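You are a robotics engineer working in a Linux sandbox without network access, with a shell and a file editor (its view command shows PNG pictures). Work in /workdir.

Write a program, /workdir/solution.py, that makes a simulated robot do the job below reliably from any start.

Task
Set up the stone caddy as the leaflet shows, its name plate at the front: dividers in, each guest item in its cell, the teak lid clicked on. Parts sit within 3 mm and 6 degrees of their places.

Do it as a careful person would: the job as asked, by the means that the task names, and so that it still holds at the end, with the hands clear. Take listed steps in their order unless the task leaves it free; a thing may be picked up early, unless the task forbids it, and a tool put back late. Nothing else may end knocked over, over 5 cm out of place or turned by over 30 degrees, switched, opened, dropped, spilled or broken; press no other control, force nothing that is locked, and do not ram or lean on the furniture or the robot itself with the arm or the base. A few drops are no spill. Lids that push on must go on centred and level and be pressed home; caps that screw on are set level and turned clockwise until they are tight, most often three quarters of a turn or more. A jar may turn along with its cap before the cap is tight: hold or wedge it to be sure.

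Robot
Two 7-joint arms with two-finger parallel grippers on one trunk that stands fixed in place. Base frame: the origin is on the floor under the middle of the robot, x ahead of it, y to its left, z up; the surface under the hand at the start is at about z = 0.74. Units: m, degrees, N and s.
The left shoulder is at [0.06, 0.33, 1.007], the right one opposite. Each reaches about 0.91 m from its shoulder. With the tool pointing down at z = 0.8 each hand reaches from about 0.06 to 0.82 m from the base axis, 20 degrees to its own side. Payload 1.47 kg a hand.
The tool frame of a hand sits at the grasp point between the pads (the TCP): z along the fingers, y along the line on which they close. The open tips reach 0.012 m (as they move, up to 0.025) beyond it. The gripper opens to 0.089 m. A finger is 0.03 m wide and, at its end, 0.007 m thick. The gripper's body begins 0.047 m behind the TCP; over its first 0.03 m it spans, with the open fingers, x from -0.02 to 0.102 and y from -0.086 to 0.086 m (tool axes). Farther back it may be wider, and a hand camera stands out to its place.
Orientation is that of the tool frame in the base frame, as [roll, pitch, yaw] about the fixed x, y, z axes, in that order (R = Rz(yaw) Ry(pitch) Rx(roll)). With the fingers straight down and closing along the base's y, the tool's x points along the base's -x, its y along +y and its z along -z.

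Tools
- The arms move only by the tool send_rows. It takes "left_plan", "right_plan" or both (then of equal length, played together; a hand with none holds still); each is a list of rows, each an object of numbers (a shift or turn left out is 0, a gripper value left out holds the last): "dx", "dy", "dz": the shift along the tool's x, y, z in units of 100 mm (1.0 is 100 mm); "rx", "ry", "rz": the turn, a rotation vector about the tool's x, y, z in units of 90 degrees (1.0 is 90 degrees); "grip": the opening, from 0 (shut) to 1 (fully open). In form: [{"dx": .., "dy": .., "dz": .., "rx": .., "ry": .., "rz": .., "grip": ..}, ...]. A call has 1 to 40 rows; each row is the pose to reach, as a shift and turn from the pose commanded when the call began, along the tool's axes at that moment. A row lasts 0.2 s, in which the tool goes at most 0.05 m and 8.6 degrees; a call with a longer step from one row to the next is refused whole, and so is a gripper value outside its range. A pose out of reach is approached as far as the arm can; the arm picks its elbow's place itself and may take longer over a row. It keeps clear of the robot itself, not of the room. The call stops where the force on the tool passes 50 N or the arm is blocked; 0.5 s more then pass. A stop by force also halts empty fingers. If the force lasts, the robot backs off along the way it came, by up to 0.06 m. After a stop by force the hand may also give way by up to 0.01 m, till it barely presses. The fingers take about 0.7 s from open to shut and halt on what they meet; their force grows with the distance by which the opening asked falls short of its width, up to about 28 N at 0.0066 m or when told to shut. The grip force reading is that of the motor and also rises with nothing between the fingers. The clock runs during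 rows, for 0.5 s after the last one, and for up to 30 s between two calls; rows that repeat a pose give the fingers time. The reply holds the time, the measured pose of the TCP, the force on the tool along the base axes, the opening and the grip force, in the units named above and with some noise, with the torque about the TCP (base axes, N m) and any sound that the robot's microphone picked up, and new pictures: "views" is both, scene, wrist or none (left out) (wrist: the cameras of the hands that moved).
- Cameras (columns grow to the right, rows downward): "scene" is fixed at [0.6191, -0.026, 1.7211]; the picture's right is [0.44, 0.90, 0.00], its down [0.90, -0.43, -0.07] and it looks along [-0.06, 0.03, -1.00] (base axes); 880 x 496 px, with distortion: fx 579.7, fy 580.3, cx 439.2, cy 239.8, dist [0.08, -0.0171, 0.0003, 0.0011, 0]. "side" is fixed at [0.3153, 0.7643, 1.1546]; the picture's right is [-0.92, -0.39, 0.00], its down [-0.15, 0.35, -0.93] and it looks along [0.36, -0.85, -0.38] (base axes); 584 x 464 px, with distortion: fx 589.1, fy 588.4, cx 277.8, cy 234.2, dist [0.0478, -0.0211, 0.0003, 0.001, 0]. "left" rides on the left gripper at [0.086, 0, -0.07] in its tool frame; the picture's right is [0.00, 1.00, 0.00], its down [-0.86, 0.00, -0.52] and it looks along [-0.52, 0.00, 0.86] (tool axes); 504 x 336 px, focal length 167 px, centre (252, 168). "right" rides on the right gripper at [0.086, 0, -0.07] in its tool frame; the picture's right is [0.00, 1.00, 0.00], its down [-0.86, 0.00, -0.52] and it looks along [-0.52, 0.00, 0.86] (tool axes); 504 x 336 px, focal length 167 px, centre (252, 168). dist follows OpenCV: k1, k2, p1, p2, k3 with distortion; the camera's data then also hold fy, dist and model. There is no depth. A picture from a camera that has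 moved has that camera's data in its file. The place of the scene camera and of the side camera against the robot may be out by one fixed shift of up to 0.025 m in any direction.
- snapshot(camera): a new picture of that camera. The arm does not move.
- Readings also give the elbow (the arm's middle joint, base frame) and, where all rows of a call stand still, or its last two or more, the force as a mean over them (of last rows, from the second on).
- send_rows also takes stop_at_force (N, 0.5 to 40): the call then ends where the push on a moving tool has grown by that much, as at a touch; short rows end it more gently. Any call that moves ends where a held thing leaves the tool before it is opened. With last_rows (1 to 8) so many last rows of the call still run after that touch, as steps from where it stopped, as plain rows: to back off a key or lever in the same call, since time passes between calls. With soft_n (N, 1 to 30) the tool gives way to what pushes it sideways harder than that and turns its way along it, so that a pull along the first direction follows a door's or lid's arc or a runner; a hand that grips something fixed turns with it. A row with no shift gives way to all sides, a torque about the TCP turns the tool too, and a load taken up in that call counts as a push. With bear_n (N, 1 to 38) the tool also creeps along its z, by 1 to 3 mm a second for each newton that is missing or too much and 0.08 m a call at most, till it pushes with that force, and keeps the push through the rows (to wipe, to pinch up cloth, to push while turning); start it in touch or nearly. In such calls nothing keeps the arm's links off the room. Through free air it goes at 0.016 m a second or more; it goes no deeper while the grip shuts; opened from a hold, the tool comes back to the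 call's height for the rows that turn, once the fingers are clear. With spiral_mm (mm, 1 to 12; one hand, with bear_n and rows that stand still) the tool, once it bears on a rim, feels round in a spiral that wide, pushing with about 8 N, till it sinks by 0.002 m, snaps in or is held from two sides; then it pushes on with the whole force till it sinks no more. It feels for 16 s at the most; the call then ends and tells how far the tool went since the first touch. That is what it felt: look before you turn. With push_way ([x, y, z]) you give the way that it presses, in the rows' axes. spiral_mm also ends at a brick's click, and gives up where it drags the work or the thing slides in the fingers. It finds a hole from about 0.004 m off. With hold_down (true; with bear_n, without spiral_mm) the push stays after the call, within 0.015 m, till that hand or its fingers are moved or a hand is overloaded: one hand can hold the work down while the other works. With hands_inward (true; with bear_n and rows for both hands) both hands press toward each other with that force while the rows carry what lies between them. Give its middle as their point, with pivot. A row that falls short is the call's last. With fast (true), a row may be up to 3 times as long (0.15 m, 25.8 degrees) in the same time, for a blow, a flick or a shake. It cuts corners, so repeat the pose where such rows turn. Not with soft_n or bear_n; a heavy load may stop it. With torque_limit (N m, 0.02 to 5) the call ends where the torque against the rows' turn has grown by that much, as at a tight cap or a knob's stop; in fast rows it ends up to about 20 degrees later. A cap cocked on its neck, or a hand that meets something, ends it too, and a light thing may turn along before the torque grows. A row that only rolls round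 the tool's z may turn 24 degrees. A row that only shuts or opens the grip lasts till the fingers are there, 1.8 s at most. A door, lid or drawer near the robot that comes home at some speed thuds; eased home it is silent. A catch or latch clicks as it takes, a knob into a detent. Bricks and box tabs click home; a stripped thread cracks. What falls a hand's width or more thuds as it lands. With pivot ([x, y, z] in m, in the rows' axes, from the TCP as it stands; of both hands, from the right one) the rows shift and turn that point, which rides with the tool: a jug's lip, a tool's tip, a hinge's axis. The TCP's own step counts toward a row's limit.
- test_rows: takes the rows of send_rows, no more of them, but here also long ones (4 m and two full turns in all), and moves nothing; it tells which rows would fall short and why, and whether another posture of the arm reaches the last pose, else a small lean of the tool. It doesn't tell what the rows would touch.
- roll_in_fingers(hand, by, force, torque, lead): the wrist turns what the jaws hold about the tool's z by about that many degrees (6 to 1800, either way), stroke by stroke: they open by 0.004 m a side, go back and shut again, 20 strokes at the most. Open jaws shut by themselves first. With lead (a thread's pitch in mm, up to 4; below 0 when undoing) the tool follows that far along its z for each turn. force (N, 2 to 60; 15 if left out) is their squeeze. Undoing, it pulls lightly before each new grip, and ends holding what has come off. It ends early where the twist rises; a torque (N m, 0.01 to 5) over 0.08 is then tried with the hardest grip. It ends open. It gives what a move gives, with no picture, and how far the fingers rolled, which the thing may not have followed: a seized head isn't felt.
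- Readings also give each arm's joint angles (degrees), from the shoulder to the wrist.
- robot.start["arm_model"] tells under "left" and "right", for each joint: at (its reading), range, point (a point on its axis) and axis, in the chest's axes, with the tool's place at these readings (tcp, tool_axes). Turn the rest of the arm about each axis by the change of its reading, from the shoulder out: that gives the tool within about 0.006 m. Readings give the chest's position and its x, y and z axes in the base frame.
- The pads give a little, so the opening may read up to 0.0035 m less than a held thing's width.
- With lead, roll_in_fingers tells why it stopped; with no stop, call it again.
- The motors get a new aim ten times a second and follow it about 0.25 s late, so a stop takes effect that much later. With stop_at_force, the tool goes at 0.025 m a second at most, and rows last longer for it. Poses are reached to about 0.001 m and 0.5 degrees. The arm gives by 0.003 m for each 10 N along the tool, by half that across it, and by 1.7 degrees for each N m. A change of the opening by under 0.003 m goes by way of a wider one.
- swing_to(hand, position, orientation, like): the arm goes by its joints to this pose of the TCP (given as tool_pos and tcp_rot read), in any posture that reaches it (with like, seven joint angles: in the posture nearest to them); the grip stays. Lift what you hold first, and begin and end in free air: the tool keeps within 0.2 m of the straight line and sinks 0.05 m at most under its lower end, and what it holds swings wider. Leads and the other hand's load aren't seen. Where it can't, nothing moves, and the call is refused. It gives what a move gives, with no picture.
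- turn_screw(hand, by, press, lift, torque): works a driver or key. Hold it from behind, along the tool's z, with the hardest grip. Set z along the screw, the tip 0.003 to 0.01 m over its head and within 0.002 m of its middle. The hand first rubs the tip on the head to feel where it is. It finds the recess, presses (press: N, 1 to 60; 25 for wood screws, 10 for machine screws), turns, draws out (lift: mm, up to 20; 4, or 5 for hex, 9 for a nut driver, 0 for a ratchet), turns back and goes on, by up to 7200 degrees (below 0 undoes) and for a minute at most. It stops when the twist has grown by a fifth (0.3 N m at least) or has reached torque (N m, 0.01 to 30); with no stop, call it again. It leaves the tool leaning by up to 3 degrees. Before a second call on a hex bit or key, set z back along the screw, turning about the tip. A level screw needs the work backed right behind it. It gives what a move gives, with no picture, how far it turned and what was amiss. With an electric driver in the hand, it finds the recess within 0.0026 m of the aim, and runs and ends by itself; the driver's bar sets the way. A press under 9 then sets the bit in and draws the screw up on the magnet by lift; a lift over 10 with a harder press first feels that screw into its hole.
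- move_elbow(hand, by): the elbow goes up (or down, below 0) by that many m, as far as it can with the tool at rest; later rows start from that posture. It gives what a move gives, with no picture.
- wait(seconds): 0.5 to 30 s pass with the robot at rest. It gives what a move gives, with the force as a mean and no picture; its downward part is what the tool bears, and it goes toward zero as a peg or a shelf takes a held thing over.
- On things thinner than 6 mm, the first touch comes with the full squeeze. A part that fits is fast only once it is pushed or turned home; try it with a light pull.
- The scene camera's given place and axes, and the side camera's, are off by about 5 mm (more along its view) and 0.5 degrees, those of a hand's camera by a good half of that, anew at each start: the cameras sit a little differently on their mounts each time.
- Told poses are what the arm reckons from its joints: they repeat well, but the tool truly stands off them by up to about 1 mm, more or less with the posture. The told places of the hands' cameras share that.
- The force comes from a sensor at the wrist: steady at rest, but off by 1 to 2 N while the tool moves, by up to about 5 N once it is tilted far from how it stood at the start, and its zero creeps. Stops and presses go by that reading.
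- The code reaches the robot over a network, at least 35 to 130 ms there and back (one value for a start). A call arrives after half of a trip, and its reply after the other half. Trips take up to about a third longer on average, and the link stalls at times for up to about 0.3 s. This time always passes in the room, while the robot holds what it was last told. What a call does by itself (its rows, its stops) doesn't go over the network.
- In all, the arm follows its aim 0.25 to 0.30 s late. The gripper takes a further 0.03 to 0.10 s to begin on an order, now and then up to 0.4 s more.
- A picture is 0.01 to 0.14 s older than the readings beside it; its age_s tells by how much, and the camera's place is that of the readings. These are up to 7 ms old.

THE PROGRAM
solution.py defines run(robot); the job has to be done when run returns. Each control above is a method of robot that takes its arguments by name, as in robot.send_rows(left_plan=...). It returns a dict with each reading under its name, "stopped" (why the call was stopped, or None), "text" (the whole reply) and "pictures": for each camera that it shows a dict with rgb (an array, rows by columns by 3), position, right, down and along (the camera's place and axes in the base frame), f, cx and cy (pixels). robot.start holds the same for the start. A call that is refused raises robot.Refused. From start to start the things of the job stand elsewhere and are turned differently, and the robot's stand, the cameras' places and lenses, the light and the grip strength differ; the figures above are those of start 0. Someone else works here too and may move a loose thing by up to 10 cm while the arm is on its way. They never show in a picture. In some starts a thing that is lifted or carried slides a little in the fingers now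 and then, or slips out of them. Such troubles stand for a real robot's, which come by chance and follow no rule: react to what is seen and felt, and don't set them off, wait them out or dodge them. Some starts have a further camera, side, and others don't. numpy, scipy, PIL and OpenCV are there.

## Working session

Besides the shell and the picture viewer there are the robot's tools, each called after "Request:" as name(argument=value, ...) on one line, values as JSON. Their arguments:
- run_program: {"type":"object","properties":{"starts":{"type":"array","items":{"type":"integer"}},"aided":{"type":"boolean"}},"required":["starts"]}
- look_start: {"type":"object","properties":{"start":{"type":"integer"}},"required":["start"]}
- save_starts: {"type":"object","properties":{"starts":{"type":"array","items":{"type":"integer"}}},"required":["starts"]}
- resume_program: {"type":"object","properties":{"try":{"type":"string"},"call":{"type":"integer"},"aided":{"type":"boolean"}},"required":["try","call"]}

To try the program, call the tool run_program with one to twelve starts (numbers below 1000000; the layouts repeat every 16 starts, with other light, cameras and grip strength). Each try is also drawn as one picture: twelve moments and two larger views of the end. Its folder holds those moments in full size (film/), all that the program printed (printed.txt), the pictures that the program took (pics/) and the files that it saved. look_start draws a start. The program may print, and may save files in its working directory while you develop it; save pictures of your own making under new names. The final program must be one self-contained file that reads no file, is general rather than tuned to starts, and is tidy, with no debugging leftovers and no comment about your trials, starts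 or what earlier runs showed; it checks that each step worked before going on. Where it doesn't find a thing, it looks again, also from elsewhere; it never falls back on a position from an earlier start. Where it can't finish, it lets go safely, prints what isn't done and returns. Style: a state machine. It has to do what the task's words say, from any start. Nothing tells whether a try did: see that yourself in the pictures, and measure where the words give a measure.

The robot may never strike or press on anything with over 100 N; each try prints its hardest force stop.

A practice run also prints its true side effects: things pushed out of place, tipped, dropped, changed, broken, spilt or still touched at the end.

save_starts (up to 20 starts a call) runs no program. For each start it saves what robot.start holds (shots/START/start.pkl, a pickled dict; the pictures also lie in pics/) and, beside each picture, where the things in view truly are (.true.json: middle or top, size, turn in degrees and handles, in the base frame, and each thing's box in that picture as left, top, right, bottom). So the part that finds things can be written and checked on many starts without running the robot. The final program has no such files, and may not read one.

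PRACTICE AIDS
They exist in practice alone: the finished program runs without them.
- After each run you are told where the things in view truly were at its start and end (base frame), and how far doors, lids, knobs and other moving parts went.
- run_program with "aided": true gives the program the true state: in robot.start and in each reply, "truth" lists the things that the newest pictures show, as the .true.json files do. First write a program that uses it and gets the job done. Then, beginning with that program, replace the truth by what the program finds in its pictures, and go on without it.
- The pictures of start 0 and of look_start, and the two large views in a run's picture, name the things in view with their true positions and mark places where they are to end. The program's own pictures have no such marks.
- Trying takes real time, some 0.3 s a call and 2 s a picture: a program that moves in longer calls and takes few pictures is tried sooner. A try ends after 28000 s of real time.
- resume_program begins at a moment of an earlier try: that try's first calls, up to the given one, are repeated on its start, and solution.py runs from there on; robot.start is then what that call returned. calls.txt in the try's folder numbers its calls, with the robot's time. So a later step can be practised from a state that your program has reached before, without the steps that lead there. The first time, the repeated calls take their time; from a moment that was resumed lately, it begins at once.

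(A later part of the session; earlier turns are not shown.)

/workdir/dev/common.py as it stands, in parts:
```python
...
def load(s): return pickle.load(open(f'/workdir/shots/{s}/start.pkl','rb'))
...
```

```bash
cd /workdir; grep -v ' find ' runs/024_start12/log.txt | cut -c1-230 | head -130
```

```text
0 #0 > survey None left
14 #5 > read_plate None left
31 #8 caddy True [8.99 -8.72] 405 410 0.04 [-0.07 1.73 -2.86] [0.21 0.20 0.15]
44 #10 plate 1.00 0.21
44 #10 > choose None left
44 #10 > slide None left
51 #12 caddy True [-9.35 1.98] 356 388 -0.15 [0.07 1.65 -2.75] [-0.00 -0.48 -0.29]
62 #18 > survey None left
68 #21   TRUE long divider [-1.17 -1.66 6.00] tilt 0
68 #21   TRUE teak lid [-5.29 3.93 -0.00] tilt 0
68 #21 merit scene long divider 0.63
68 #21 > choose None left
68 #21 > calibrate long divider left
96 #31 caddy True [-0.24 5.46] 1309 1437 -0.09 [-1.17 -2.05 -4.99] [0.20 -0.04 -0.06]
96 #31 > choose long divider left
96 #31 > pick_to_insert long divider left
104 #34 refine long divider merit 0.79 share 0.75 228 climb [-4.00 -4.00] moved [-5.69 -3.51] 0.26 at [500.49 271.15]
110 #37 refine long divider merit -0.21 share 0.48 358 climb [0.00 0.00] moved [0.04 0.03] -0.01 at [500.53 271.18]
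110 #37   EXC Setback('the long divider is not where it was')
110 #37 > recover long divider left
110 #37 > survey long divider left
118 #40   TRUE teak lid [-5.29 3.93 -0.00] tilt 0
118 #40   TRUE missing long divider [([0.505, 0.273, 0.766], -74.0, 0)]
118 #40 > choose long divider left
118 #40 > pick_to_insert long divider left
128 #43 refine long divider merit 0.74 share 0.57 157 climb [-8.00 9.00] moved [-8.84 8.76] 0.11 at [508.53 244.57]
134 #46 refine long divider merit -0.13 share 0.38 247 climb [0.00 0.00] moved [1.10 -3.81] 0.03 at [509.63 240.76]
134 #46   EXC Setback('the long divider is not where it was')
134 #46 > recover long divider left
134 #46 > survey long divider left
141 #49   TRUE teak lid [-5.29 3.93 -0.00] tilt 0
141 #49   TRUE missing long divider [([0.505, 0.273, 0.766], -74.0, 0)]
141 #49 > choose long divider left
141 #49 > pick_to_insert long divider left
150 #52 refine long divider merit 0.74 share 0.55 157 climb [-9.00 10.00] moved [-9.37 9.89] 0.19 at [507.96 245.70]
157 #55 refine long divider merit -0.13 share 0.36 249 climb [0.00 0.00] moved [1.21 -4.13] 0.03 at [509.17 241.57]
157 #55   EXC Setback('the long divider is not where it was')
157 #55 > recover long divider left
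157 #55 > survey long divider left
164 #58   TRUE teak lid [-5.29 3.93 -0.00] tilt 0
164 #58   TRUE missing long divider [([0.505, 0.273, 0.766], -74.0, 0)]
164 #58 > choose long divider left
164 #58 > pick_to_insert long divider left
174 #61 refine long divider merit 0.73 share 0.57 161 climb [-8.00 8.00] moved [-8.57 6.00] 0.06 at [508.49 242.72]
180 #64 refine long divider merit -0.17 share 0.39 236 climb [0.00 0.00] moved [2.22 -7.69] 0.01 at [510.71 235.03]
180 #64   EXC Setback('the long divider is not where it was')
180 #64 > recover long divider left
180 #64 > survey long divider left
187 #67   TRUE teak lid [-5.29 3.93 -0.00] tilt 0
187 #67   TRUE missing long divider [([0.505, 0.273, 0.766], -74.0, 0)]
187 #67 > choose long divider left
187 #67 > pick_to_insert long divider left
197 #70 refine long divider merit 0.74 share 0.62 148 climb [-8.00 8.00] moved [-8.09 5.52] 0.19 at [510.61 235.98]
197 #70 merit left teak lid 0.70
203 #73 refine long divider merit -0.19 share 0.41 231 climb [0.00 0.00] moved [0.41 -1.49] -0.04 at [511.02 234.49]
203 #73   EXC Setback('the long divider is not where it was')
203 #73 SKIPPED long divider
203 #73 > survey None left
211 #76   TRUE long divider [24.27 147.97 -8.00] tilt 0
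211 #76   TRUE teak lid [-5.29 3.93 -0.00] tilt 0
211 #76 > choose None left
211 #76 > pick_to_insert first short divider left
219 #79 refine first short divider merit 0.81 share 0.99 119 climb [-6.00 5.00] moved [-3.89 2.90] -0.20 at [590.41 297.01]
225 #82 refine first short divider merit 0.63 share 0.88 257 climb [0.00 0.00] moved [0.74 -0.38] 0.18 at [591.15 296.63]
230 #86 grip first short divider 4.70 23.40 slant 0.00 lean 0.00 play 12.00
232 #87 > insert first short divider left
238 #90   true-hold [-0.85 0.36 0.57] tilt 0
238 #90 hold first short divider [-0.73 -0.22 -2.05] [0.00 -0.88 -0.09] 75 76
238 #90 track caddy [-0.26 -0.02 0.00] [-0.00 -0.00 0.08] 342 401
248 #94 lower first short divider at [-0.26 0.24 -26.84] [-0.20 0.10 -0.08]
249 #95    push [-0.16 0.24 -26.74] [-0.31 -0.23 -2.60] [-0.01 -0.11 -0.00]
252 #97 lower first short divider at [1.04 -0.16 -22.24] [-0.20 0.20 -0.08]
253 #98    push [1.14 -0.16 -21.44] [0.23 -0.24 -0.16] [-0.02 -0.06 -0.01]
255 #99 lower first short divider at [1.04 0.04 -19.14] [-0.20 0.20 -0.08]
256 #100    push [1.14 -0.16 -18.14] [0.26 -0.29 -0.12] [-0.04 -0.02 -0.01]
258 #101 lower first short divider at [1.04 -0.16 -11.84] [-0.20 0.20 -0.08]
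259 #102    push [1.14 -0.16 -12.24] [0.42 -0.36 -0.08] [-0.02 -0.01 -0.01]
260 #103 lower first short divider at [1.24 0.04 -9.04] [-0.20 0.10 -0.08]
262 #104    push [1.14 0.14 -8.54] [1.89 -1.28 -1.20] [0.02 -0.00 0.03]
264 #106 > check first short divider left
266 #108 track first short divider [0.01 -0.16 -0.03] [0.76 -0.23 0.39] 86 100
266 #108 > survey first short divider left
271 #111   TRUE long divider [24.53 147.99 -8.00] tilt 0
271 #111   TRUE teak lid [-5.29 3.93 -0.00] tilt 0
271 #111 > choose first short divider left
271 #111 > pick_to_insert second short divider left
279 #114 refine second short divider merit 0.84 share 1.00 119 climb [-6.00 4.00] moved [-3.78 2.95] 0.13 at [547.23 284.88]
285 #117 refine second short divider merit 0.75 share 0.89 257 climb [0.00 0.00] moved [0.88 -0.41] 0.06 at [548.11 284.48]
290 #121 grip second short divider 4.70 23.70 slant 0.00 lean 0.00 play 12.00
292 #122 > insert second short divider left
293 #123 INJECTED drop second short divider row 1 of 20 from goal [85.73 203.53 -10.68]
295 #124   EXC Setback('injected drop of the second short divider')
295 #124 > recover second short divider left
296 #125 > survey second short divider left
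303 #128   TRUE long divider [24.53 147.99 -8.00] tilt 0
303 #128   TRUE teak lid [-5.29 3.93 -0.00] tilt 0
303 #128   TRUE missing second short divider [([0.549, 0.286, 0.766], -74.0, 0), ([0.481, 0.147, 0.774], 0.0, 0)]
303 #128 > choose second short divider left
303 #128 > examine second short divider left
327 #135 track second short divider [0.00 0.00 0.00] [0.00 0.00 0.00] 0 114
327 #135 locate second short divider racked 0.00 0.19 446 [530.74 279.19 766.02] z [-0.00 -0.00 1.00]
327 #135 locate second short divider upright 0.00 0.17 464 [530.25 273.21 760.00] z [0.00 -0.00 1.00]
327 #135 locate second short divider racked 0.00 0.16 424 [532.85 264.03 766.00] z [-0.00 -0.00 1.00]
327 #135 locate second short divider racked 0.00 0.16 424 [533.17 264.05 765.99] z [0.00 -0.00 1.00]
327 #135 locate second short divider upright 0.00 0.15 446 [531.42 286.03 760.08] z [-0.00 -0.00 1.00]
327 #135 locate second short divider racked 0.00 0.15 446 [529.16 283.17 765.96] z [-0.00 -0.00 1.00]
327 #135 > search second short divider left
334 #137 > choose second short divider left
334 #137 > examine second short divider left
358 #145 track second short divider [0.00 0.00 0.00] [0.00 0.00 0.00] 0 260
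358 #145 locate second short divider racked 1.00 0.60 550 [506.02 266.29 766.38] z [-0.00 0.00 1.00]
358 #145 locate second short divider racked 1.00 0.60 550 [506.02 266.26 766.37] z [-0.00 0.00 1.00]
358 #145 locate second short divider racked 1.00 0.58 550 [506.80 263.63 766.38] z [-0.00 0.00 1.00]
358 #145 locate second short divider racked 0.99 0.58 550 [506.89 263.39 766.38] z [-0.00 0.00 1.00]
358 #145 locate second short divider upright 0.84 0.52 572 [506.37 258.12 760.52] z [0.00 0.00 1.00]
358 #145 locate second short divider upright 0.84 0.51 572 [506.34 258.16 760.53] z [0.00 0.00 1.00]
358 #145    marks 0.36
358 #145    marks 0.47
358 #145 > choose second short divider left
358 #145 > pick_to_insert second short divider left
366 #147 refine second short divider merit 0.67 share 0.85 142 climb [5.00 -13.00] moved [4.29 -14.71] -0.25 at [510.31 251.59]
372 #150 refine second short divider merit 0.56 share 0.83 271 climb [0.00 0.00] moved [0.19 0.11] 0.14 at [510.50 251.70]
377 #154 grip second short divider 4.70 23.60 slant 0.00 lean 0.00 play 12.00
378 #155 > insert second short divider left
385 #158   true-hold [0.71 -45.12 55.31] tilt 0
385 #158 hold second short divider [0.47 -0.21 0.40] [0.03 1.07 -0.05] 78 80
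385 #158 track caddy [-0.56 0.21 0.00] [0.00 -0.00 -0.05] 339 394
398 #164 lower second short divider at [0.52 -0.13 -26.33] [0.10 -0.00 -0.23]
399 #165    push [0.62 -0.03 -26.23] [-0.13 -0.20 -2.59] [-0.02 -0.11 0.01]
402 #167 lower second short divider at [0.92 -0.03 -26.63] [0.10 -0.00 -0.23]
```

```bash
cd /workdir; grep -v ' find ' runs/024_start11/log.txt | cut -c1-200 | sed -n 32,75p
```

```text
145 #48 > choose bath salts left
145 #48 > slide None left
155 #51 caddy True [0.25 -0.05] 387 418 0.05 [-0.05 0.69 -1.15] [-0.03 0.05 0.03]
174 #60 caddy True [1.85 -0.05] 344 349 -0.05 [0.01 0.81 -1.26] [0.24 0.09 0.06]
184 #66 > survey None left
190 #69 merit scene long divider 0.69
190 #69 merit scene second short divider 0.67
190 #69 merit scene shower gel 0.66
190 #69 > choose None left
190 #69 > calibrate long divider left
219 #79 caddy True [0.12 -1.29] 1267 1290 -0.03 [-0.53 1.19 -0.55] [0.15 0.13 0.08]
219 #79 > choose long divider left
219 #79 > pick_to_shift long divider left
226 #82 refine long divider merit 0.77 share 0.99 187 climb [-2.00 1.00] moved [0.50 0.02] 0.14 at [592.04 376.96]
232 #85 refine long divider merit 0.60 share 0.89 349 climb [0.00 0.00] moved [0.07 0.09] 0.01 at [592.11 377.05]
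237 #89 grip long divider 4.70 26.90 slant 0.00 lean 0.00 play 12.00
239 #90 > set_down long divider left
239 #90   EXC Setback('there is no free spot for the long divider')
239 #90 > recover long divider left
240 #91 > set_down long divider left
240 #91   EXC Setback('there is no free spot for the long divider')
240 #91 > recover long divider left
240 #92 > set_down long divider left
240 #92   EXC Setback('there is no free spot for the long divider')
240 #92 > recover long divider left
241 #93 > set_down long divider left
241 #93   EXC Setback('there is no free spot for the long divider')
241 #93 > recover long divider left
242 #94 > set_down long divider left
242 #94   EXC Setback('there is no free spot for the long divider')
242 #94 > recover long divider left
243 #95 > set_down long divider left
243 #95   EXC Setback('there is no free spot for the long divider')
243 #95 > recover long divider left
244 #96 > set_down long divider left
244 #96   EXC Setback('there is no free spot for the long divider')
244 #96 > recover long divider left
245 #97 > set_down long divider left
245 #97   EXC Setback('there is no free spot for the long divider')
245 #97 > recover long divider left
246 #98 > set_down long divider left
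246 #98   EXC Setback('there is no free spot for the long divider')
246 #98 > give_up long divider left
246 #98 > set_down long divider left
```

```bash
cd /workdir; grep -v -e ' find ' -e ' merit scene' -e '  push ' -e ' lower ' runs/024_start9/log.txt | cut -c1-200 | sed -n 28,100p
```

```text
187 #70 refine long divider merit 0.75 share 0.99 188 climb [-3.00 1.00] moved [-1.78 0.01] 0.02 at [635.63 307.91]
193 #73 refine long divider merit 0.49 share 0.88 349 climb [0.00 0.00] moved [0.25 0.15] 0.02 at [635.87 308.06]
193 #73 merit left shower cap 0.66
198 #77 grip long divider 4.90 26.40 slant 0.00 lean 0.00 play 12.00
199 #78 > insert long divider left
201 #79   ! send_rows stopped in row 8 (left hand): the held thing left the tool; the commanded pose is now the measured one {}
201 #79   EXC Setback('the left hand was stopped: stopped in row 8 (left hand): the held thing left the tool; the commanded pose is now the measured one')
201 #79 > recover long divider left
202 #80 > survey long divider left
209 #83   TRUE missing long divider [([0.609, 0.29, 0.746], -63.0, 99)]
209 #83 > choose long divider left
209 #83 > examine long divider left
233 #90 track long divider [0.00 0.00 0.00] [0.00 0.00 0.00] 0 80
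233 #90 locate long divider astray 1.00 0.89 574 [608.88 289.65 747.88] z [-0.88 -0.44 -0.16]
233 #90 locate long divider astray 1.00 0.89 574 [608.87 289.65 747.89] z [-0.88 -0.44 -0.16]
233 #90 locate long divider astray 1.00 0.88 564 [608.87 289.65 747.85] z [0.88 0.44 0.16]
233 #90 locate long divider astray 1.00 0.88 564 [608.86 289.67 747.85] z [0.88 0.44 0.16]
233 #90 locate long divider fallen 0.98 0.49 634 [609.99 289.07 743.32] z [0.89 0.45 -0.00]
233 #90 locate long divider fallen 0.98 0.48 634 [609.99 289.08 743.31] z [0.89 0.45 -0.00]
233 #90    marks 0.20
233 #90    marks 0.48
233 #90 > choose long divider left
233 #90 > pick_to_shift long divider left
243 #93 refine long divider merit 0.88 share 0.86 238 climb [0.00 0.00] moved [-0.04 0.30] -0.02 at [626.50 298.77]
249 #96 refine long divider merit 0.91 share 0.92 361 climb [0.00 0.00] moved [-0.36 -0.01] 0.08 at [626.15 298.76]
252 #99   EXC Setback('the fingers met something beside the long divider')
252 #99 > recover long divider left
252 #99 > survey long divider left
260 #102   TRUE long divider [0.52 0.09 -1.10] tilt 99
260 #102 > choose long divider left
260 #102 > examine long divider left
283 #110 track long divider [0.00 0.00 0.00] [0.00 0.00 0.00] 0 102
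283 #110 locate long divider astray 1.00 0.79 726 [608.64 289.74 747.47] z [-0.88 -0.44 -0.17]
283 #110 locate long divider astray 1.00 0.79 726 [608.63 289.75 747.46] z [-0.88 -0.44 -0.17]
283 #110 locate long divider astray 1.00 0.75 716 [608.64 289.75 747.44] z [0.88 0.44 0.17]
283 #110 locate long divider astray 1.00 0.75 716 [608.64 289.75 747.42] z [0.88 0.44 0.17]
283 #110 locate long divider fallen 0.95 0.43 656 [608.63 289.27 743.22] z [0.89 0.45 -0.00]
283 #110 locate long divider fallen 0.95 0.43 656 [608.59 289.24 743.16] z [0.89 0.45 -0.00]
283 #110    marks 0.18
283 #110    marks 0.48
283 #110 > choose long divider left
283 #110 > pick_to_shift long divider left
292 #112 refine long divider merit 0.88 share 0.87 238 climb [0.00 0.00] moved [0.21 -0.00] -0.15 at [626.46 298.60]
299 #115 refine long divider merit 0.89 share 0.91 374 climb [0.00 0.00] moved [-0.30 0.04] 0.10 at [626.16 298.64]
303 #119 grip long divider 40.00 21.70 slant 90.00 lean 9.16 play 2.00
305 #120 > hand_over long divider left
321 #126 taker 5.10 [0.34 -0.27 -0.01]
324 #128 > set_down long divider right
338 #134 > survey long divider right
346 #137 > choose long divider right
346 #137 > calibrate long divider right
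372 #146 caddy True [-0.17 -0.20] 1322 1352 -0.04 [1.30 3.26 -0.46] [0.32 0.20 0.12]
372 #146 > choose long divider right
372 #146 > pick_to_insert long divider right
380 #149 refine long divider merit 0.74 share 0.98 228 climb [0.00 2.00] moved [-0.96 0.18] 0.27 at [424.04 -299.82]
386 #152 refine long divider merit 0.53 share 0.93 390 climb [0.00 0.00] moved [0.55 0.05] 0.07 at [424.59 -299.78]
391 #156 grip long divider 4.90 26.40 slant 0.00 lean 0.00 play 12.00
393 #157 > insert long divider right
402 #160   true-hold [-0.30 -0.25 -0.50] tilt 0
402 #160 hold long divider [-0.56 0.03 -1.01] [0.03 -0.44 0.02] 77 81
402 #160 track caddy [-0.08 0.71 0.00] [-0.00 -0.00 -0.08] 246 271
413 #165 > check long divider right
414 #167 track long divider [0.10 0.52 0.13] [-2.09 0.34 -0.21] 113 120
414 #167 > survey long divider right
422 #170 > choose long divider right
422 #170 > pick_to_insert first short divider left
431 #173 refine first short divider merit 0.82 share 1.00 141 climb [-4.00 0.00] moved [-2.60 -0.11] -0.07 at [673.45 331.13]
437 #176 refine first short divider merit 0.45 share 0.83 279 climb [0.00 0.00] moved [0.57 0.20] 0.34 at [674.02 331.33]
442 #180 grip first short divider 4.90 26.40 slant 0.00 lean 0.00 play 12.00
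443 #181 > insert first short divider left
450 #184   true-hold [0.35 0.52 0.88] tilt 0
450 #184 hold first short divider [0.35 -0.03 -0.98] [0.02 1.02 -0.06] 71 78
450 #184 track caddy [0.19 -0.82 0.00] [-0.00 -0.00 0.08] 302 387
```

```bash
cd /workdir; grep -v -e ' find ' -e ' merit scene' -e '  push ' -e ' lower ' -e 'track caddy' -e ' hold ' runs/024_start9/log.txt | cut -c1-190 | awk '$1>560' | grep -v -e '> survey' -e '> choose' -e '> check' | sed -n 1,140p
```

```text
562 #240   TRUE missing shampoo [([0.617, -0.089, 0.758], -169.0, 90)]
562 #240 > examine shampoo right
583 #247 track shampoo [0.45 0.02 -0.00] [-0.16 -0.21 0.00] 4 43
583 #247 locate shampoo fallen 1.00 0.85 403 [617.21 -88.71 758.64] z [0.19 -0.98 -0.00]
583 #247 locate shampoo fallen 1.00 0.84 403 [617.20 -88.72 758.62] z [0.19 -0.98 -0.00]
583 #247 locate shampoo astray 1.00 0.81 404 [617.22 -88.68 759.16] z [0.19 -0.98 -0.01]
583 #247 locate shampoo fallen 0.96 0.65 352 [613.87 -71.67 758.66] z [-0.19 0.98 -0.00]
583 #247 locate shampoo fallen 0.96 0.65 352 [613.87 -71.67 758.65] z [-0.19 0.98 -0.00]
583 #247 locate shampoo astray 0.95 0.49 380 [614.39 -73.87 758.74] z [-0.20 0.97 0.14]
583 #247 > pick_to_shift shampoo right
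591 #249 refine shampoo merit 0.87 share 0.76 135 climb [-2.71 -0.37] moved [0.04 -0.71] -1.49 at [608.49 -44.26]
598 #252 refine shampoo merit 0.92 share 0.79 253 climb [0.00 0.00] moved [0.23 -0.13] 0.68 at [608.72 -44.39]
604 #256 grip shampoo 35.10 21.80 slant 45.00 lean 45.00 play 12.00
605 #257 > set_down shampoo right
626 #265   TRUE shampoo [-7.00 15.00 0.00] tilt 0
626 #265 > pick_to_insert shampoo right
634 #268 refine shampoo merit 0.82 share 0.85 152 climb [-6.00 14.00] moved [-7.54 15.23] 0.00 at [612.46 -104.77]
640 #271 refine shampoo merit 0.81 share 0.85 303 climb [0.00 0.00] moved [0.22 -0.62] 0.00 at [612.68 -105.39]
646 #275 grip shampoo 24.80 22.20 slant 0.00 lean 0.00 play 12.00
647 #276 > insert shampoo right
652 #278   true-hold [0.30 -0.31 -0.02] tilt 0
670 #287 track shampoo [0.26 0.23 -1.21] [1.13 -0.49 0.00] 97 118
670 #287 track shampoo [0.32 0.23 -0.00] [0.00 0.00 -0.00] 102 118
677 #290 > pick_to_shift body lotion right
687 #293 refine body lotion merit 0.98 share 0.82 151 climb [0.00 0.00] moved [-1.49 1.17] 0.00 at [749.72 -171.34]
693 #296 refine body lotion merit 0.96 share 0.86 288 climb [0.00 0.00] moved [0.21 -0.46] 0.00 at [749.93 -171.80]
700 #300 grip body lotion 35.60 22.30 slant 15.00 lean 15.00 play 12.00
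702 #301 > set_down body lotion right
718 #308 > pick_to_insert body lotion right
728 #311 refine body lotion merit 0.96 share 0.91 150 climb [2.00 1.00] moved [1.83 -0.86] 0.00 at [696.83 -180.86]
734 #314 refine body lotion merit 0.97 share 0.90 301 climb [0.00 0.00] moved [-0.06 0.17] 0.00 at [696.78 -180.69]
739 #318 grip body lotion 24.80 22.10 slant 0.00 lean 0.00 play 12.00
740 #319 > insert body lotion right
746 #321   true-hold [0.04 -0.23 -0.28] tilt 0
764 #330 track body lotion [-0.53 0.56 -0.97] [-0.36 -0.35 -0.00] 91 107
764 #330 track body lotion [-0.35 1.10 -0.00] [-0.00 -0.00 -0.00] 90 107
771 #333 > pick_to_insert shower gel right
781 #336 refine shower gel merit 0.86 share 0.84 150 climb [-1.00 0.00] moved [-0.66 -0.32] 0.00 at [492.64 -74.41]
781 #336 merit right teak lid 0.58
788 #339 refine shower gel merit 0.87 share 0.77 302 climb [0.00 0.00] moved [-0.38 0.00] 0.00 at [492.27 -74.41]
793 #343 grip shower gel 24.80 22.00 slant 0.00 lean 0.00 play 12.00
794 #344 > insert shower gel right
801 #347   true-hold [0.50 0.11 -0.17] tilt 1
817 #355 track shower gel [-0.77 -0.78 -0.52] [-1.02 -0.69 -0.00] 100 120
817 #355 track shower gel [-1.11 -0.28 0.00] [-0.00 0.00 -0.00] 102 125
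824 #358 > pick_to_insert bath salts right
832 #361 refine bath salts merit 0.91 share 0.87 195 climb [0.00 0.00] moved [-0.85 0.37] 0.48 at [507.32 -184.65]
838 #364 refine bath salts merit 0.90 share 0.89 343 climb [0.00 0.00] moved [0.54 -0.17] -0.27 at [507.86 -184.82]
843 #368 grip bath salts 37.30 7.60 slant 0.00 lean 0.00 play 12.00
845 #369 > insert bath salts right
853 #372   true-hold [-0.49 -0.30 0.55] tilt 0
869 #380 track bath salts [0.40 -0.26 1.78] [-0.57 -1.25 -0.73] 98 104
869 #380 track bath salts [0.60 -0.02 0.00] [-0.00 -0.00 -0.58] 97 103
878 #383 > pick_to_insert shower cap left
888 #386 refine shower cap merit 0.91 share 0.89 195 climb [1.00 -2.00] moved [0.53 -1.54] -0.02 at [560.53 223.46]
894 #389 refine shower cap merit 0.84 share 0.90 343 climb [0.00 0.00] moved [0.17 -0.83] -0.53 at [560.70 222.63]
899 #393 grip shower cap 36.70 7.70 slant 0.00 lean 0.00 play 12.00
900 #394 > insert shower cap left
908 #396 INJECTED drop shower cap row 27 of 35 from goal [1.81 19.67 60.00]
909 #397   EXC Setback('injected drop of the shower cap')
909 #397 > recover shower cap left
918 #401   TRUE missing shower cap [([0.541, 0.023, 0.823], -69.0, 0)]
918 #401 > examine shower cap left
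918 #401 spot 0.98 [557.00 -3.00] [537.80 -4.90 932.10]
938 #408 track shower cap [0.20 0.29 -1.98] [-0.74 2.24 1.70] 16 259
938 #408 locate shower cap astray 1.00 0.19 508 [541.51 20.00 830.58] z [0.25 -0.85 -0.46]
938 #408 locate shower cap astray 0.99 0.19 508 [541.48 19.94 830.67] z [-0.25 0.85 0.47]
938 #408 locate shower cap astray 1.00 0.18 446 [542.13 19.29 831.06] z [-0.15 0.58 0.80]
938 #408 locate shower cap astray 1.00 0.18 446 [542.13 19.29 831.06] z [0.15 -0.58 -0.80]
938 #408 locate shower cap upright 0.40 0.15 255 [543.15 20.31 769.02] z [0.00 0.00 1.00]
938 #408 locate shower cap upright 0.40 0.14 256 [543.06 20.36 768.99] z [0.00 -0.00 1.00]
938 #408 > search shower cap right
981 #423   EXC Setback('the shower cap is not to be seen')
981 #423 > recover shower cap right
985 #425   TRUE missing shower cap [([0.541, 0.023, 0.823], -69.0, 0)]
985 #425 > examine shower cap right
985 #425 spot 0.98 [557.00 -3.00] [537.80 -4.90 932.10]
1004 #432 track shower cap [0.19 -0.02 -0.35] [-0.01 0.89 -0.49] 8 262
1004 #432 locate shower cap astray 1.00 0.81 329 [540.44 23.68 823.48] z [0.00 0.00 1.00]
1004 #432 locate shower cap astray 1.00 0.81 329 [540.44 23.68 823.48] z [-0.00 -0.00 -1.00]
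1004 #432 locate shower cap astray 1.00 0.80 329 [540.45 23.67 823.49] z [0.00 0.00 1.00]
1004 #432 locate shower cap astray 1.00 0.80 329 [540.45 23.67 823.49] z [-0.00 -0.00 -1.00]
1004 #432 locate shower cap upright 0.34 0.12 241 [540.01 21.34 768.99] z [0.00 0.00 1.00]
1004 #432 locate shower cap upright 0.34 0.11 226 [540.03 21.69 769.00] z [0.00 0.00 1.00]
1004 #432    marks 0.50
1004 #432    marks 0.52
1004 #432 > pick_to_shift shower cap right
1011 #434 refine shower cap merit 0.97 share 0.65 184 climb [0.00 0.00] moved [0.34 -0.15] -0.30 at [540.65 23.44]
1018 #437 refine shower cap merit 0.93 share 0.67 314 climb [0.00 0.00] moved [0.26 0.71] 0.05 at [540.91 24.15]
1022 #441 grip shower cap 37.30 7.40 slant 0.00 lean 0.87 play 12.00
1024 #442 > set_down shower cap right
1026 #443   ! send_rows stopped in row 8 (right hand): the held thing left the tool; the commanded pose is now the measured one {}
1026 #443   EXC Setback('the right hand was stopped: stopped in row 8 (right hand): the held thing left the tool; the commanded pose is now the measured one')
1026 #443 > recover shower cap right
1032 #447   TRUE missing shower cap [([0.457, 0.05, 0.766], -178.0, 90)]
1032 #447 > examine shower cap right
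1056 #455 track shower cap [0.00 0.00 0.00] [0.00 0.00 0.00] 0 151
1056 #455 locate shower cap astray 1.00 0.89 583 [456.99 49.88 766.95] z [0.03 -1.00 0.00]
1056 #455 locate shower cap astray 1.00 0.85 583 [456.99 49.88 766.94] z [-0.03 1.00 -0.01]
1056 #455 locate shower cap astray 1.00 0.85 583 [456.99 49.88 766.94] z [0.03 -1.00 0.01]
1056 #455 locate shower cap astray 1.00 0.85 583 [456.99 49.88 766.93] z [-0.03 1.00 -0.01]
1056 #455 locate shower cap fallen 0.88 0.33 465 [456.37 50.54 758.50] z [0.05 -1.00 0.00]
1056 #455 locate shower cap fallen 0.88 0.32 471 [456.44 50.61 758.51] z [0.05 -1.00 0.00]
1056 #455    marks 0.54
1056 #455    marks 0.46
1056 #455 > pick_to_shift shower cap left
1068 #457 refine teak lid merit 0.82 share 0.91 57 climb [-1.00 -1.00] moved [-1.97 -0.53] 0.00 at [423.03 74.47]
1075 #460 refine teak lid merit 0.81 share 0.95 88 climb [0.00 0.00] moved [0.02 -0.17] 0.00 at [423.05 74.30]
1080 #464 grip teak lid 35.90 22.20 slant 0.00 lean 0.00 play 12.00
1082 #465 > set_down teak lid left
1097 #472   TRUE shower cap [24.01 0.12 -8.95] tilt 90
1097 #472 > examine shower cap left
1120 #480 track shower cap [0.00 0.00 0.00] [0.00 0.00 0.00] 0 260
1120 #480 locate shower cap fallen 0.88 0.50 345 [491.46 61.46 758.80] z [1.00 0.03 0.00]
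1120 #480 locate shower cap fallen 0.88 0.50 345 [491.46 61.45 758.80] z [1.00 0.03 0.00]
1120 #480 locate shower cap fallen 0.88 0.50 345 [491.45 61.44 758.80] z [1.00 0.03 0.00]
1120 #480 locate shower cap astray 1.00 0.22 302 [491.55 55.97 754.92] z [-0.51 0.04 -0.86]
1120 #480 locate shower cap astray 1.00 0.22 302 [491.55 55.97 754.92] z [0.51 -0.04 0.86]
1120 #480 locate shower cap fallen 0.86 0.18 303 [490.74 54.30 758.41] z [0.52 -0.85 0.00]
1120 #480    marks 0.04
1120 #480    marks 0.33
1120 #480 > pick_to_shift shower cap left
1130 #483 refine shower cap merit 0.59 share 0.77 94 climb [-0.50 -20.43] moved [0.67 -20.62] 3.66 at [463.14 39.83]
1136 #486 refine shower cap merit 0.25 share 0.57 176 climb [0.00 0.00] moved [0.15 0.12] 9.64 at [463.29 39.95]
1136 #486   EXC Setback('the shower cap is not where it was')
1136 #486 SKIPPED shower cap
1144 #489   TRUE shower cap [-57.64 53.63 -25.00] tilt 90
1144 #489 > pick_to_insert cotton jar right
1154 #492 refine cotton jar merit 1.00 share 0.66 152 climb [-1.00 0.00] moved [-0.94 0.71] 0.00 at [644.52 -306.06]
1160 #495 refine cotton jar merit 0.98 share 0.70 300 climb [0.00 0.00] moved [0.15 0.33] 0.00 at [644.67 -305.73]
1165 #499 grip cotton jar 28.90 21.70 slant 0.00 lean 0.00 play 12.00
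1166 #500 > insert cotton jar right
1171 #501   ! send_rows stopped in row 19 (right hand): the held thing left the tool; the commanded pose is now the measured one {'heard': 'thud'}
1171 #502   EXC Refused('row 1 steps farther than a row can; nothing moved')
1171 #502 > recover cotton jar right
1179 #506   TRUE shower cap [-57.64 53.63 -25.00] tilt 90
1179 #506   TRUE missing cotton jar [([0.618, -0.211, 0.758], 35.0, 90)]
1179 #506 > examine cotton jar right
1199 #513 track cotton jar [0.00 0.00 0.00] [0.00 0.00 0.00] 0 0
1199 #513 locate cotton jar fallen 1.00 0.79 402 [618.10 -211.14 758.48] z [0.57 -0.82 0.00]
```

```bash
cd /workdir; grep -v -e ' find ' -e ' merit scene' -e '  push ' -e ' lower ' -e 'track caddy' -e ' hold ' runs/024_start9/log.txt | cut -c1-170 | awk '$1>1199' | grep -v -e '> survey' -e '> choose' -e '> check' | awk '/locate/{n++; if(n>2) next} !/locate/{n=0} {print}'; echo ======; grep -v -e ' find ' -e ' merit scene' -e '  push ' -e ' lower ' -e 'track caddy' -e ' hold ' runs/024_start10/log.txt | cut -c1-170 | grep -v -e '> survey' -e '> choose' -e '> check' | awk '/locate/{n++; if(n>2) next} !/locate/{n=0} {print}' | awk '$1>200 && $1<620'
```

```text
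1206 #515 refine cotton jar merit 0.99 share 0.78 141 climb [0.00 0.00] moved [-0.33 -0.26] -0.37 at [602.49 -189.44]
1213 #518 refine cotton jar merit 0.95 share 0.66 246 climb [0.00 0.00] moved [0.39 0.50] -0.31 at [602.88 -188.94]
1218 #522 grip cotton jar 35.60 21.90 slant 45.00 lean 45.00 play 12.00
1220 #523 > set_down cotton jar right
1240 #531   TRUE shower cap [-57.64 53.63 -25.00] tilt 90
1240 #531 > pick_to_insert cotton jar right
1249 #534 refine cotton jar merit 0.97 share 0.71 155 climb [-2.00 1.00] moved [-1.18 0.23] 0.00 at [618.82 -224.77]
1255 #537 refine cotton jar merit 0.99 share 0.75 303 climb [0.00 0.00] moved [0.24 -0.42] 0.00 at [619.06 -225.19]
1260 #541 grip cotton jar 28.90 22.30 slant 0.00 lean 0.00 play 12.00
1261 #542 > insert cotton jar right
1271 #545   true-hold [0.14 -0.18 0.60] tilt 0
1289 #554 track cotton jar [-0.50 0.24 1.74] [0.55 -1.89 0.00] 109 141
1289 #554 track cotton jar [0.01 0.15 0.00] [0.00 -0.00 -0.00] 104 140
1297 #557   TRUE shower cap [-57.59 53.64 -25.00] tilt 90
1297 #557 > pick_to_insert teak lid left
1308 #560 refine teak lid merit 0.88 share 0.84 88 climb [0.00 1.00] moved [-0.66 -0.50] 0.00 at [364.34 104.50]
1315 #563 refine teak lid merit 0.88 share 0.88 177 climb [0.00 0.00] moved [-0.07 0.23] 0.00 at [364.27 104.73]
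1320 #567 grip teak lid 35.90 22.60 slant 0.00 lean 0.00 play 12.00
1321 #568 > insert teak lid left
1325 #569   ! send_rows None {'heard': 'thud'}
1325 #569 INJECTED drop teak lid row 13 of 29 from goal [-104.54 37.93 20.00]
1327 #570   EXC Setback('injected drop of the teak lid')
1327 #570 > recover teak lid left
1335 #574   TRUE shower cap [-53.59 53.64 -25.00] tilt 90
1335 #574   TRUE missing teak lid [([0.451, 0.085, 0.747], 128.0, 0)]
1335 #574 > examine teak lid left
1359 #582 track teak lid [-0.02 0.82 -1.67] [-1.81 -0.67 0.00] 17 160
1359 #582 locate teak lid upright 0.93 0.86 263 [450.33 85.45 747.35] z [-0.00 0.00 1.00]
1359 #582 locate teak lid astray 0.99 0.52 272 [450.26 85.63 747.76] z [0.61 -0.38 -0.69]
1359 #582 > pick_to_insert teak lid left
1368 #585 refine teak lid merit 0.80 share 0.83 88 climb [0.00 3.00] moved [-0.62 0.79] 0.00 at [449.71 86.23]
1374 #588 refine teak lid merit 0.42 share 0.68 177 climb [0.00 0.00] moved [0.17 0.19] 0.00 at [449.88 86.43]
1379 #592 grip teak lid 35.90 21.90 slant 0.00 lean 0.00 play 12.00
1381 #593 > insert teak lid left
1389 #596   true-hold [1.12 -0.21 0.62] tilt 0
1389 #596 track cotton jar [-0.45 -0.09 -0.00] [0.00 -0.00 0.00] 61 83
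1399 #601   ! send_rows None {'heard': 'snap'}
1402 #604 track teak lid [-0.23 -0.28 0.69] [-1.21 -1.34 -0.00] 65 66
1402 #604 track teak lid [-0.17 -0.20 0.00] [-0.00 -0.00 0.00] 64 66
1402 #604 > press teak lid left
1417 #610   TRUE shower cap [-54.33 53.33 -25.00] tilt 90
1417 #610 > finish None left
1417 #610 cpu 92.58
======
205 #84 grip first short divider 4.80 26.70 slant 0.00 lean 0.00 play 12.00
206 #85 > insert first short divider left
209 #86   ! send_rows None {'heard': 'thud'}
209 #86 INJECTED drop first short divider row 6 of 19 from goal [55.63 177.71 40.00]
210 #87   EXC Setback('injected drop of the first short divider')
210 #87 > recover first short divider left
218 #91   TRUE missing first short divider [([0.719, 0.13, 0.742], 178.0, 90), ([0.651, 0.223, 0.766], -63.0, 0)]
218 #91 > examine first short divider left
241 #98 track first short divider [0.00 -0.00 0.04] [0.02 0.68 0.45] 7 101
241 #98 locate first short divider fallen 1.00 0.83 496 [719.81 130.46 743.12] z [-0.03 -1.00 -0.00]
241 #98 locate first short divider fallen 1.00 0.83 496 [719.80 130.46 743.11] z [-0.03 -1.00 -0.00]
241 #98    marks 0.10
241 #98    marks 0.45
241 #98 > pick_to_shift first short divider left
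252 #101 refine first short divider merit 0.90 share 0.95 176 climb [-0.40 1.01] moved [-0.03 0.21] 0.12 at [720.45 150.66]
258 #104 refine first short divider merit 0.88 share 0.87 326 climb [0.00 0.00] moved [0.03 -0.22] -0.06 at [720.48 150.44]
263 #108 grip first short divider 40.00 26.80 slant 90.00 lean 0.00 play 6.00
265 #109 > hand_over first short divider left
280 #115 taker 5.30 [0.12 -0.62 0.58]
283 #117 > set_down first short divider right
306 #126 > pick_to_insert first short divider left
316 #129 refine first short divider merit 0.80 share 0.80 142 climb [3.00 1.00] moved [2.72 0.04] -0.16 at [397.32 -117.53]
316 #129 merit left shower cap 0.64
323 #132 refine first short divider merit 0.62 share 0.19 279 climb [0.00 0.00] moved [-0.81 -1.60] -0.69 at [396.52 -119.13]
323 #132   EXC Setback('the first short divider is not where it was')
323 #132 > recover first short divider left
330 #135   TRUE missing first short divider [([0.394, -0.119, 0.76], -58.0, 0), ([0.651, 0.223, 0.766], -63.0, 0)]
330 #135 > pick_to_insert first short divider left
340 #138 refine first short divider merit 0.78 share 0.85 138 climb [7.00 -5.00] moved [6.43 -5.38] -0.20 at [397.44 -117.26]
340 #138 merit left shower cap 0.62
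347 #141 refine first short divider merit 0.57 share 0.19 213 climb [0.00 0.00] moved [-0.86 -0.88] -2.14 at [396.58 -118.14]
347 #141   EXC Setback('the first short divider is not where it was')
347 #141 > recover first short divider left
354 #144   TRUE missing first short divider [([0.394, -0.119, 0.76], -58.0, 0), ([0.651, 0.223, 0.766], -63.0, 0)]
354 #144 > search first short divider left
362 #147 > examine first short divider left
384 #155 track first short divider [0.10 -0.22 -0.71] [0.41 0.17 1.50] 2 48
384 #155 locate first short divider upright 1.00 0.83 572 [394.24 -118.75 761.39] z [-0.00 -0.00 1.00]
384 #155 locate first short divider upright 0.99 0.83 572 [394.24 -118.76 761.38] z [-0.00 -0.00 1.00]
384 #155    marks 0.25
384 #155    marks 0.47
384 #155 > calibrate first short divider right
414 #165 caddy True [-0.63 -0.03] 1292 1350 0.04 [1.16 0.30 0.36] [0.26 -0.30 -0.09]
414 #165 > pick_to_insert first short divider right
419 #167 refine first short divider merit 0.84 share 0.93 176 climb [0.00 -0.00] moved [0.36 0.14] -0.06 at [394.60 -118.61]
419 #167 merit right cotton jar 0.00
419 #167   EXC Setback('the cotton jar has been moved')
419 #167 > recover first short divider right
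426 #170   TRUE missing cotton jar [([0.635, -0.135, 0.766], 173.0, 0)]
426 #170 > pick_to_insert first short divider left
436 #173 refine first short divider merit 0.77 share 0.81 142 climb [2.00 1.00] moved [2.80 -0.39] -0.19 at [397.19 -117.61]
436 #173 merit left shower cap 0.64
442 #176 refine first short divider merit 0.65 share 0.25 279 climb [0.00 0.00] moved [-0.92 -1.60] -0.90 at [396.28 -119.21]
442 #176   EXC Setback('the first short divider is not where it was')
442 #176 SKIPPED first short divider
449 #179   TRUE first short divider [90.07 199.84 -8.00] tilt 0
449 #179 > pick_to_insert second short divider left
458 #182 refine second short divider merit 0.81 share 1.00 141 climb [-2.00 1.00] moved [-0.83 0.90] -0.29 at [651.37 223.05]
464 #185 refine second short divider merit 0.70 share 0.90 279 climb [0.00 0.00] moved [0.45 0.12] 0.05 at [651.82 223.17]
469 #189 grip second short divider 4.80 26.30 slant 0.00 lean 0.00 play 12.00
470 #190 > insert second short divider left
477 #193   true-hold [-0.50 -0.14 0.56] tilt 0
497 #203 track second short divider [-0.35 -0.05 0.47] [0.62 -0.60 -0.21] 92 102
504 #206   TRUE first short divider [-0.14 -45.41 -0.00] tilt 0
504 #206 > pick_to_shift shampoo left
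516 #209 refine shampoo merit 0.86 share 0.95 150 climb [3.00 1.00] moved [1.47 -0.46] 0.00 at [723.30 14.91]
523 #212 refine shampoo merit 0.81 share 0.84 290 climb [0.00 0.00] moved [0.15 0.35] 0.00 at [723.45 15.26]
530 #216 grip shampoo 35.60 27.30 slant 15.00 lean 15.00 play 12.00
531 #217 > set_down shampoo left
548 #224   TRUE first short divider [-0.14 -45.41 -0.00] tilt 0
548 #224 > pick_to_insert shampoo left
557 #227 refine shampoo merit 0.87 share 0.84 150 climb [-5.00 -2.00] moved [-3.12 -1.72] 0.00 at [676.88 118.28]
564 #230 refine shampoo merit 0.92 share 0.90 301 climb [0.00 0.00] moved [0.32 0.40] 0.00 at [677.20 118.68]
569 #234 grip shampoo 24.90 26.80 slant 0.00 lean 0.00 play 12.00
570 #235 > insert shampoo left
576 #237   true-hold [-0.02 -1.60 0.03] tilt 2
596 #247 track shampoo [-0.83 1.21 -0.53] [0.81 -0.55 -0.00] 99 116
596 #247 track shampoo [-1.08 0.87 0.00] [0.00 0.00 0.00] 103 119
602 #250   TRUE first short divider [-0.29 -45.31 0.00] tilt 0
602 #250 > pick_to_shift body lotion left
612 #253 refine body lotion merit 0.96 share 0.89 149 climb [1.00 1.00] moved [1.12 -1.15] 0.00 at [778.68 -261.77]
618 #256 refine body lotion merit 0.98 share 0.93 287 climb [0.00 0.00] moved [-0.03 0.55] 0.00 at [778.65 -261.22]
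```

```bash
cd /workdir; python - <<'EOF'
import pickle,glob
for s in (9,10,12):
    f=sorted(glob.glob(f'runs/024_start{s}/views/[0-9]*.pkl'))[-1]
    d=pickle.load(open(f,'rb'))
    for t in d['truth']:
        if 'lid' in t['name'] or 'jar' in t['name']: print(s,t)
EOF
grep -v -e ' find ' runs/024_start9/log.txt | awk '$1>1385' | cut -c1-200; echo; grep -v -e ' find ' runs/024_start10/log.txt | awk '$1>1130' | cut -c1-200; ls runs/024_start10/fits | sed -n 1,30p | tr '\n' ' '
```

```text
9 {'name': 'cotton jar', 'centre': [0.538, 0.041, 0.78], 'size': [0.036, 0.036, 0.053], 'yaw': 29.0, 'tilt': 0, 'foot_top_z': [0.754, 0.807]}
9 {'name': 'teak lid', 'centre': [0.538, 0.041, 0.808], 'size': [0.036, 0.036, 0.014], 'yaw': -25.0, 'tilt': 0, 'foot_top_z': [0.801, 0.815]}
10 {'name': 'cotton jar', 'centre': [0.539, 0.001, 0.78], 'size': [0.036, 0.036, 0.053], 'yaw': -12.0, 'tilt': 0, 'foot_top_z': [0.754, 0.807]}
10 {'name': 'teak lid', 'centre': [0.539, 0.001, 0.807], 'size': [0.036, 0.036, 0.014], 'yaw': 148.0, 'tilt': 0, 'foot_top_z': [0.8, 0.814]}
12 {'name': 'cotton jar', 'centre': [0.46, 0.123, 0.78], 'size': [0.036, 0.036, 0.053], 'yaw': -80.0, 'tilt': 0, 'foot_top_z': [0.754, 0.807]}
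12 {'name': 'teak lid', 'centre': [0.46, 0.123, 0.807], 'size': [0.036, 0.036, 0.014], 'yaw': 43.0, 'tilt': 0, 'foot_top_z': [0.8, 0.814]}
1389 #596   true-hold [1.12 -0.21 0.62] tilt 0
1389 #596 hold teak lid [0.05 0.01 0.71] [0.01 -0.00 0.00] 49 55
1389 #596 track caddy [0.67 0.34 0.00] [0.00 0.00 0.08] 137 140
1389 #596 track cotton jar [-0.45 -0.09 -0.00] [0.00 -0.00 0.00] 61 83
1398 #600 lower teak lid at [-0.71 -0.14 -0.20] [-0.10 0.20 0.17]
1399 #601   ! send_rows None {'heard': 'snap'}
1400 #602 > check teak lid left
1402 #604 track teak lid [-0.23 -0.28 0.69] [-1.21 -1.34 -0.00] 65 66
1402 #604 track teak lid [-0.17 -0.20 0.00] [-0.00 -0.00 0.00] 64 66
1402 #604 > press teak lid left
1409 #607 > survey teak lid left
1417 #610   TRUE shower cap [-54.33 53.33 -25.00] tilt 90
1417 #610 > choose teak lid left
1417 #610 > finish None left
1417 #610 cpu 92.58

1139 #485 refine cotton jar merit 0.97 share 0.64 151 climb [0.00 -2.00] moved [0.51 -1.22] 0.00 at [635.17 -135.73]
1145 #488 refine cotton jar merit 0.98 share 0.69 299 climb [0.00 0.00] moved [0.07 0.61] 0.00 at [635.23 -135.12]
1150 #492 grip cotton jar 28.80 27.40 slant 0.00 lean 0.00 play 12.00
1152 #493 > insert cotton jar right
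1161 #496   true-hold [0.17 -0.10 0.92] tilt 0
1161 #496 hold cotton jar [-0.00 0.01 -0.02] [-0.00 -0.00 0.00] 61 87
1161 #496 track caddy [-0.26 -0.25 -0.00] [-0.00 -0.00 -0.02] 168 173
1178 #503 lower cotton jar at [-0.18 0.14 -3.37] [-0.00 0.00 0.07]
1180 #504    push [-0.28 0.34 -3.27] [0.46 -0.43 -2.55] [-0.06 -0.02 0.00]
1182 #506 > check cotton jar right
1184 #508 track cotton jar [-0.39 0.37 2.72] [0.15 -2.13 -0.00] 97 143
1184 #508 track cotton jar [0.27 0.18 0.00] [-0.00 -0.00 -0.00] 88 137
1184 #508 > survey cotton jar right
1193 #511   TRUE first short divider [-0.03 -45.10 -0.00] tilt 0
1193 #511 > choose cotton jar right
1193 #511 > pick_to_insert teak lid right
1204 #514 refine teak lid merit 0.85 share 0.98 88 climb [-1.00 -3.00] moved [-1.03 -0.96] 0.00 at [506.84 -162.28]
1210 #517 refine teak lid merit 0.82 share 0.90 178 climb [0.00 0.00] moved [0.09 0.03] 0.00 at [506.94 -162.25]
1215 #521 grip teak lid 35.60 27.80 slant 0.00 lean 0.00 play 12.00
1216 #522 > insert teak lid right
1219 #523 INJECTED drop teak lid row 4 of 32 from goal [-32.59 -162.89 30.00]
1220 #524   EXC Setback('injected drop of the teak lid')
1220 #524 > recover teak lid right
1221 #525 > survey teak lid right
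1227 #528   TRUE first short divider [-0.03 -45.10 -0.00] tilt 0
1227 #528   TRUE missing teak lid [([0.505, -0.167, 0.747], -18.0, 0)]
1227 #528 > choose teak lid right
1227 #528 > examine teak lid right
1246 #535 track teak lid [-0.19 0.21 0.01] [0.05 0.05 0.00] 2 5
1246 #535 track teak lid [-0.11 0.12 0.00] [0.00 0.00 -0.00] 1 5
1246 #535 > press teak lid right
1254 #538 press 2.00 [0.06 -0.25 -7.46] [0.20 0.00 1.90]
1255 #539 press 4.00 [-0.04 -0.15 -7.56] [-0.30 -1.40 5.70]
1256 #540 press 6.00 [0.06 -0.05 -7.56] [-1.30 -2.80 9.30]
1257 #541 press 8.00 [-0.04 0.45 -7.36] [-2.30 -3.70 13.10]
1258 #542 press 10.00 [-0.04 0.35 -7.36] [-3.70 -4.30 15.90]
1259 #543 press 12.00 [0.26 0.75 -7.26] [-4.40 -5.30 19.40]
1260 #544 press 14.00 [0.36 0.95 -7.26] [-5.20 -6.20 23.10]
1261 #545 press 16.00 [0.66 1.05 -7.16] [-6.00 -7.00 26.50]
1262 #546 press 18.00 [0.66 0.95 -7.16] [-7.10 -7.70 29.50]
1264 #547   EXC Setback('the lid does not click')
1264 #547 > recover teak lid right
1264 #547 > survey teak lid right
1273 #550   TRUE first short divider [-0.03 -45.10 -0.00] tilt 0
1273 #550   TRUE missing teak lid [([0.505, -0.167, 0.747], -18.0, 0)]
1273 #550 > choose teak lid right
1273 #550 > examine teak lid right
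1293 #557 track teak lid [0.00 0.00 0.00] [0.00 0.00 0.00] 0 27
1293 #557 locate teak lid upright 0.96 0.94 262 [504.87 -167.09 747.24] z [-0.00 0.00 1.00]
1293 #557 locate teak lid astray 0.98 0.72 260 [504.86 -166.83 747.45] z [0.06 -0.20 -0.98]
1293 #557 locate teak lid astray 0.98 0.72 260 [504.86 -166.83 747.45] z [-0.06 0.20 0.98]
1293 #557 locate teak lid astray 1.00 0.68 246 [504.78 -166.66 747.40] z [-0.07 0.33 0.94]
1293 #557 locate teak lid astray 1.00 0.68 246 [504.78 -166.66 747.40] z [0.07 -0.33 -0.94]
1293 #557 > choose teak lid right
1293 #557 > pick_to_insert teak lid right
1298 #559 refine teak lid merit 0.86 share 0.86 88 climb [0.00 -2.00] moved [0.15 0.11] 0.00 at [505.02 -166.98]
1304 #562 refine teak lid merit 0.80 share 0.83 178 climb [0.00 0.00] moved [-0.13 -0.01] 0.00 at [504.89 -166.99]
1309 #566 grip teak lid 36.10 27.60 slant 0.00 lean 0.00 play 12.00
1310 #567 > insert teak lid right
1320 #570   true-hold [-0.42 0.30 0.01] tilt 0
1320 #570 hold teak lid [-0.06 -0.03 -0.04] [0.01 -0.00 0.00] 36 55
1320 #570 track caddy [-0.03 -0.01 -0.00] [0.00 -0.00 -0.14] 149 166
1320 #570 track cotton jar [-0.20 0.08 -0.00] [0.00 -0.00 0.00] 49 90
1328 #574 lower teak lid at [-0.61 -0.06 -1.21] [-0.10 0.10 0.03]
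1331 #576 > check teak lid right
1333 #578 track teak lid [-0.00 0.06 2.14] [-0.08 -1.97 -0.00] 76 81
1333 #578 track teak lid [1.13 0.04 0.00] [0.00 -0.00 -0.00] 57 66
1333 #578 > press teak lid right
1339 #581 press 2.00 [0.45 -0.10 0.64] [-0.80 -1.00 3.60]
1340 #582 press 4.00 [0.65 0.10 0.54] [-1.10 -0.60 6.70]
1341 #583 press 6.00 [0.95 0.50 0.44] [-1.50 -1.60 9.90]
1342 #584   ! send_rows None {'heard': 'snap'}
1342 #584 press 8.00 [0.65 0.90 -0.76] [-2.50 -2.70 11.90]
1343 #585 > survey teak lid right
1351 #588   TRUE first short divider [-0.06 -45.09 -0.00] tilt 0
1351 #588 > choose teak lid right
1351 #588 > finish None right
1351 #588 cpu 85.42
008_1.jpg 012_2.jpg 015_3.jpg 030_4.jpg 049_5.jpg 052_6.jpg 055_7.jpg 062_8.jpg 062_9.jpg 071_10.jpg 077_11.jpg 080_12.jpg 101_13.jpg 104_14.jpg 129_15.jpg 132_16.jpg 138_17.jpg 141_18.jpg 147_19.jpg 147_20.jpg 147_21.jpg 147_22.jpg 165_23.jpg 167_24.jpg 173_25.jpg 176_26.jpg 182_27.jpg 185_28.jpg 193_29.jpg 193_30.jpg 
```

```bash
cd /workdir; python - <<'EOF'
import cv2,numpy as np
a=cv2.imread('runs/024_start10/fits/132_16.jpg'); b=cv2.imread('runs/024_start10/fits/167_24.jpg'); c=cv2.imread('runs/024_start12/fits/012_2.jpg')
print(a.shape,b.shape,c.shape)
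cv2.imwrite('dev/out/a.png',np.vstack([a,np.hstack([b,c])]))
EOF
grep -v -e ' find ' runs/024_start12/log.txt | awk '$1>1255' | cut -c1-200
```

```text
(540, 1200, 3) (540, 600, 3) (540, 600, 3)
1262 #601   true-hold [-0.87 0.41 0.16] tilt 0
1262 #601 hold teak lid [-0.01 -0.11 -0.46] [0.01 -0.00 0.00] 48 53
1262 #601 track caddy [-1.13 -0.20 -0.00] [-0.00 -0.00 0.64] 165 171
1262 #601 track cotton jar [-0.34 -0.71 -0.00] [0.00 -0.00 0.00] 52 69
1266 #603 lower teak lid at [-0.62 -0.35 -5.76] [-0.00 0.20 0.19]
1267 #604    push [-0.82 -0.55 -5.66] [0.30 0.14 -2.38] [0.09 -0.00 0.01]
1270 #606 lower teak lid at [-0.52 0.05 -5.56] [-0.00 0.20 0.19]
1271 #607    push [-0.62 -0.25 -5.66] [0.90 0.09 -2.90] [0.07 0.03 0.01]
1274 #609 lower teak lid at [-0.42 0.15 -1.16] [-0.00 0.20 0.19]
1277 #611 > check teak lid left
1279 #613 track teak lid [0.34 -0.05 2.66] [-0.73 -1.79 -0.00] 86 88
1279 #613 track teak lid [1.40 -0.04 0.00] [-0.00 -0.00 0.00] 64 66
1279 #613 > press teak lid left
1285 #616 press 2.00 [0.62 -0.51 0.14] [-1.00 0.00 3.40]
1286 #617 press 4.00 [1.22 -0.61 -0.06] [-1.60 0.00 7.00]
1287 #618   ! send_rows None {'heard': 'snap'}
1287 #618 press 6.00 [0.92 -1.11 -1.06] [-3.20 -0.20 9.20]
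1288 #619 > survey teak lid left
1297 #622   TRUE long divider [163.03 0.51 -14.00] tilt 0
1297 #622   TRUE second short divider [0.07 45.01 -0.00] tilt 0
1297 #622 > choose teak lid left
1297 #622 > finish None left
1297 #622 cpu 70.60
```

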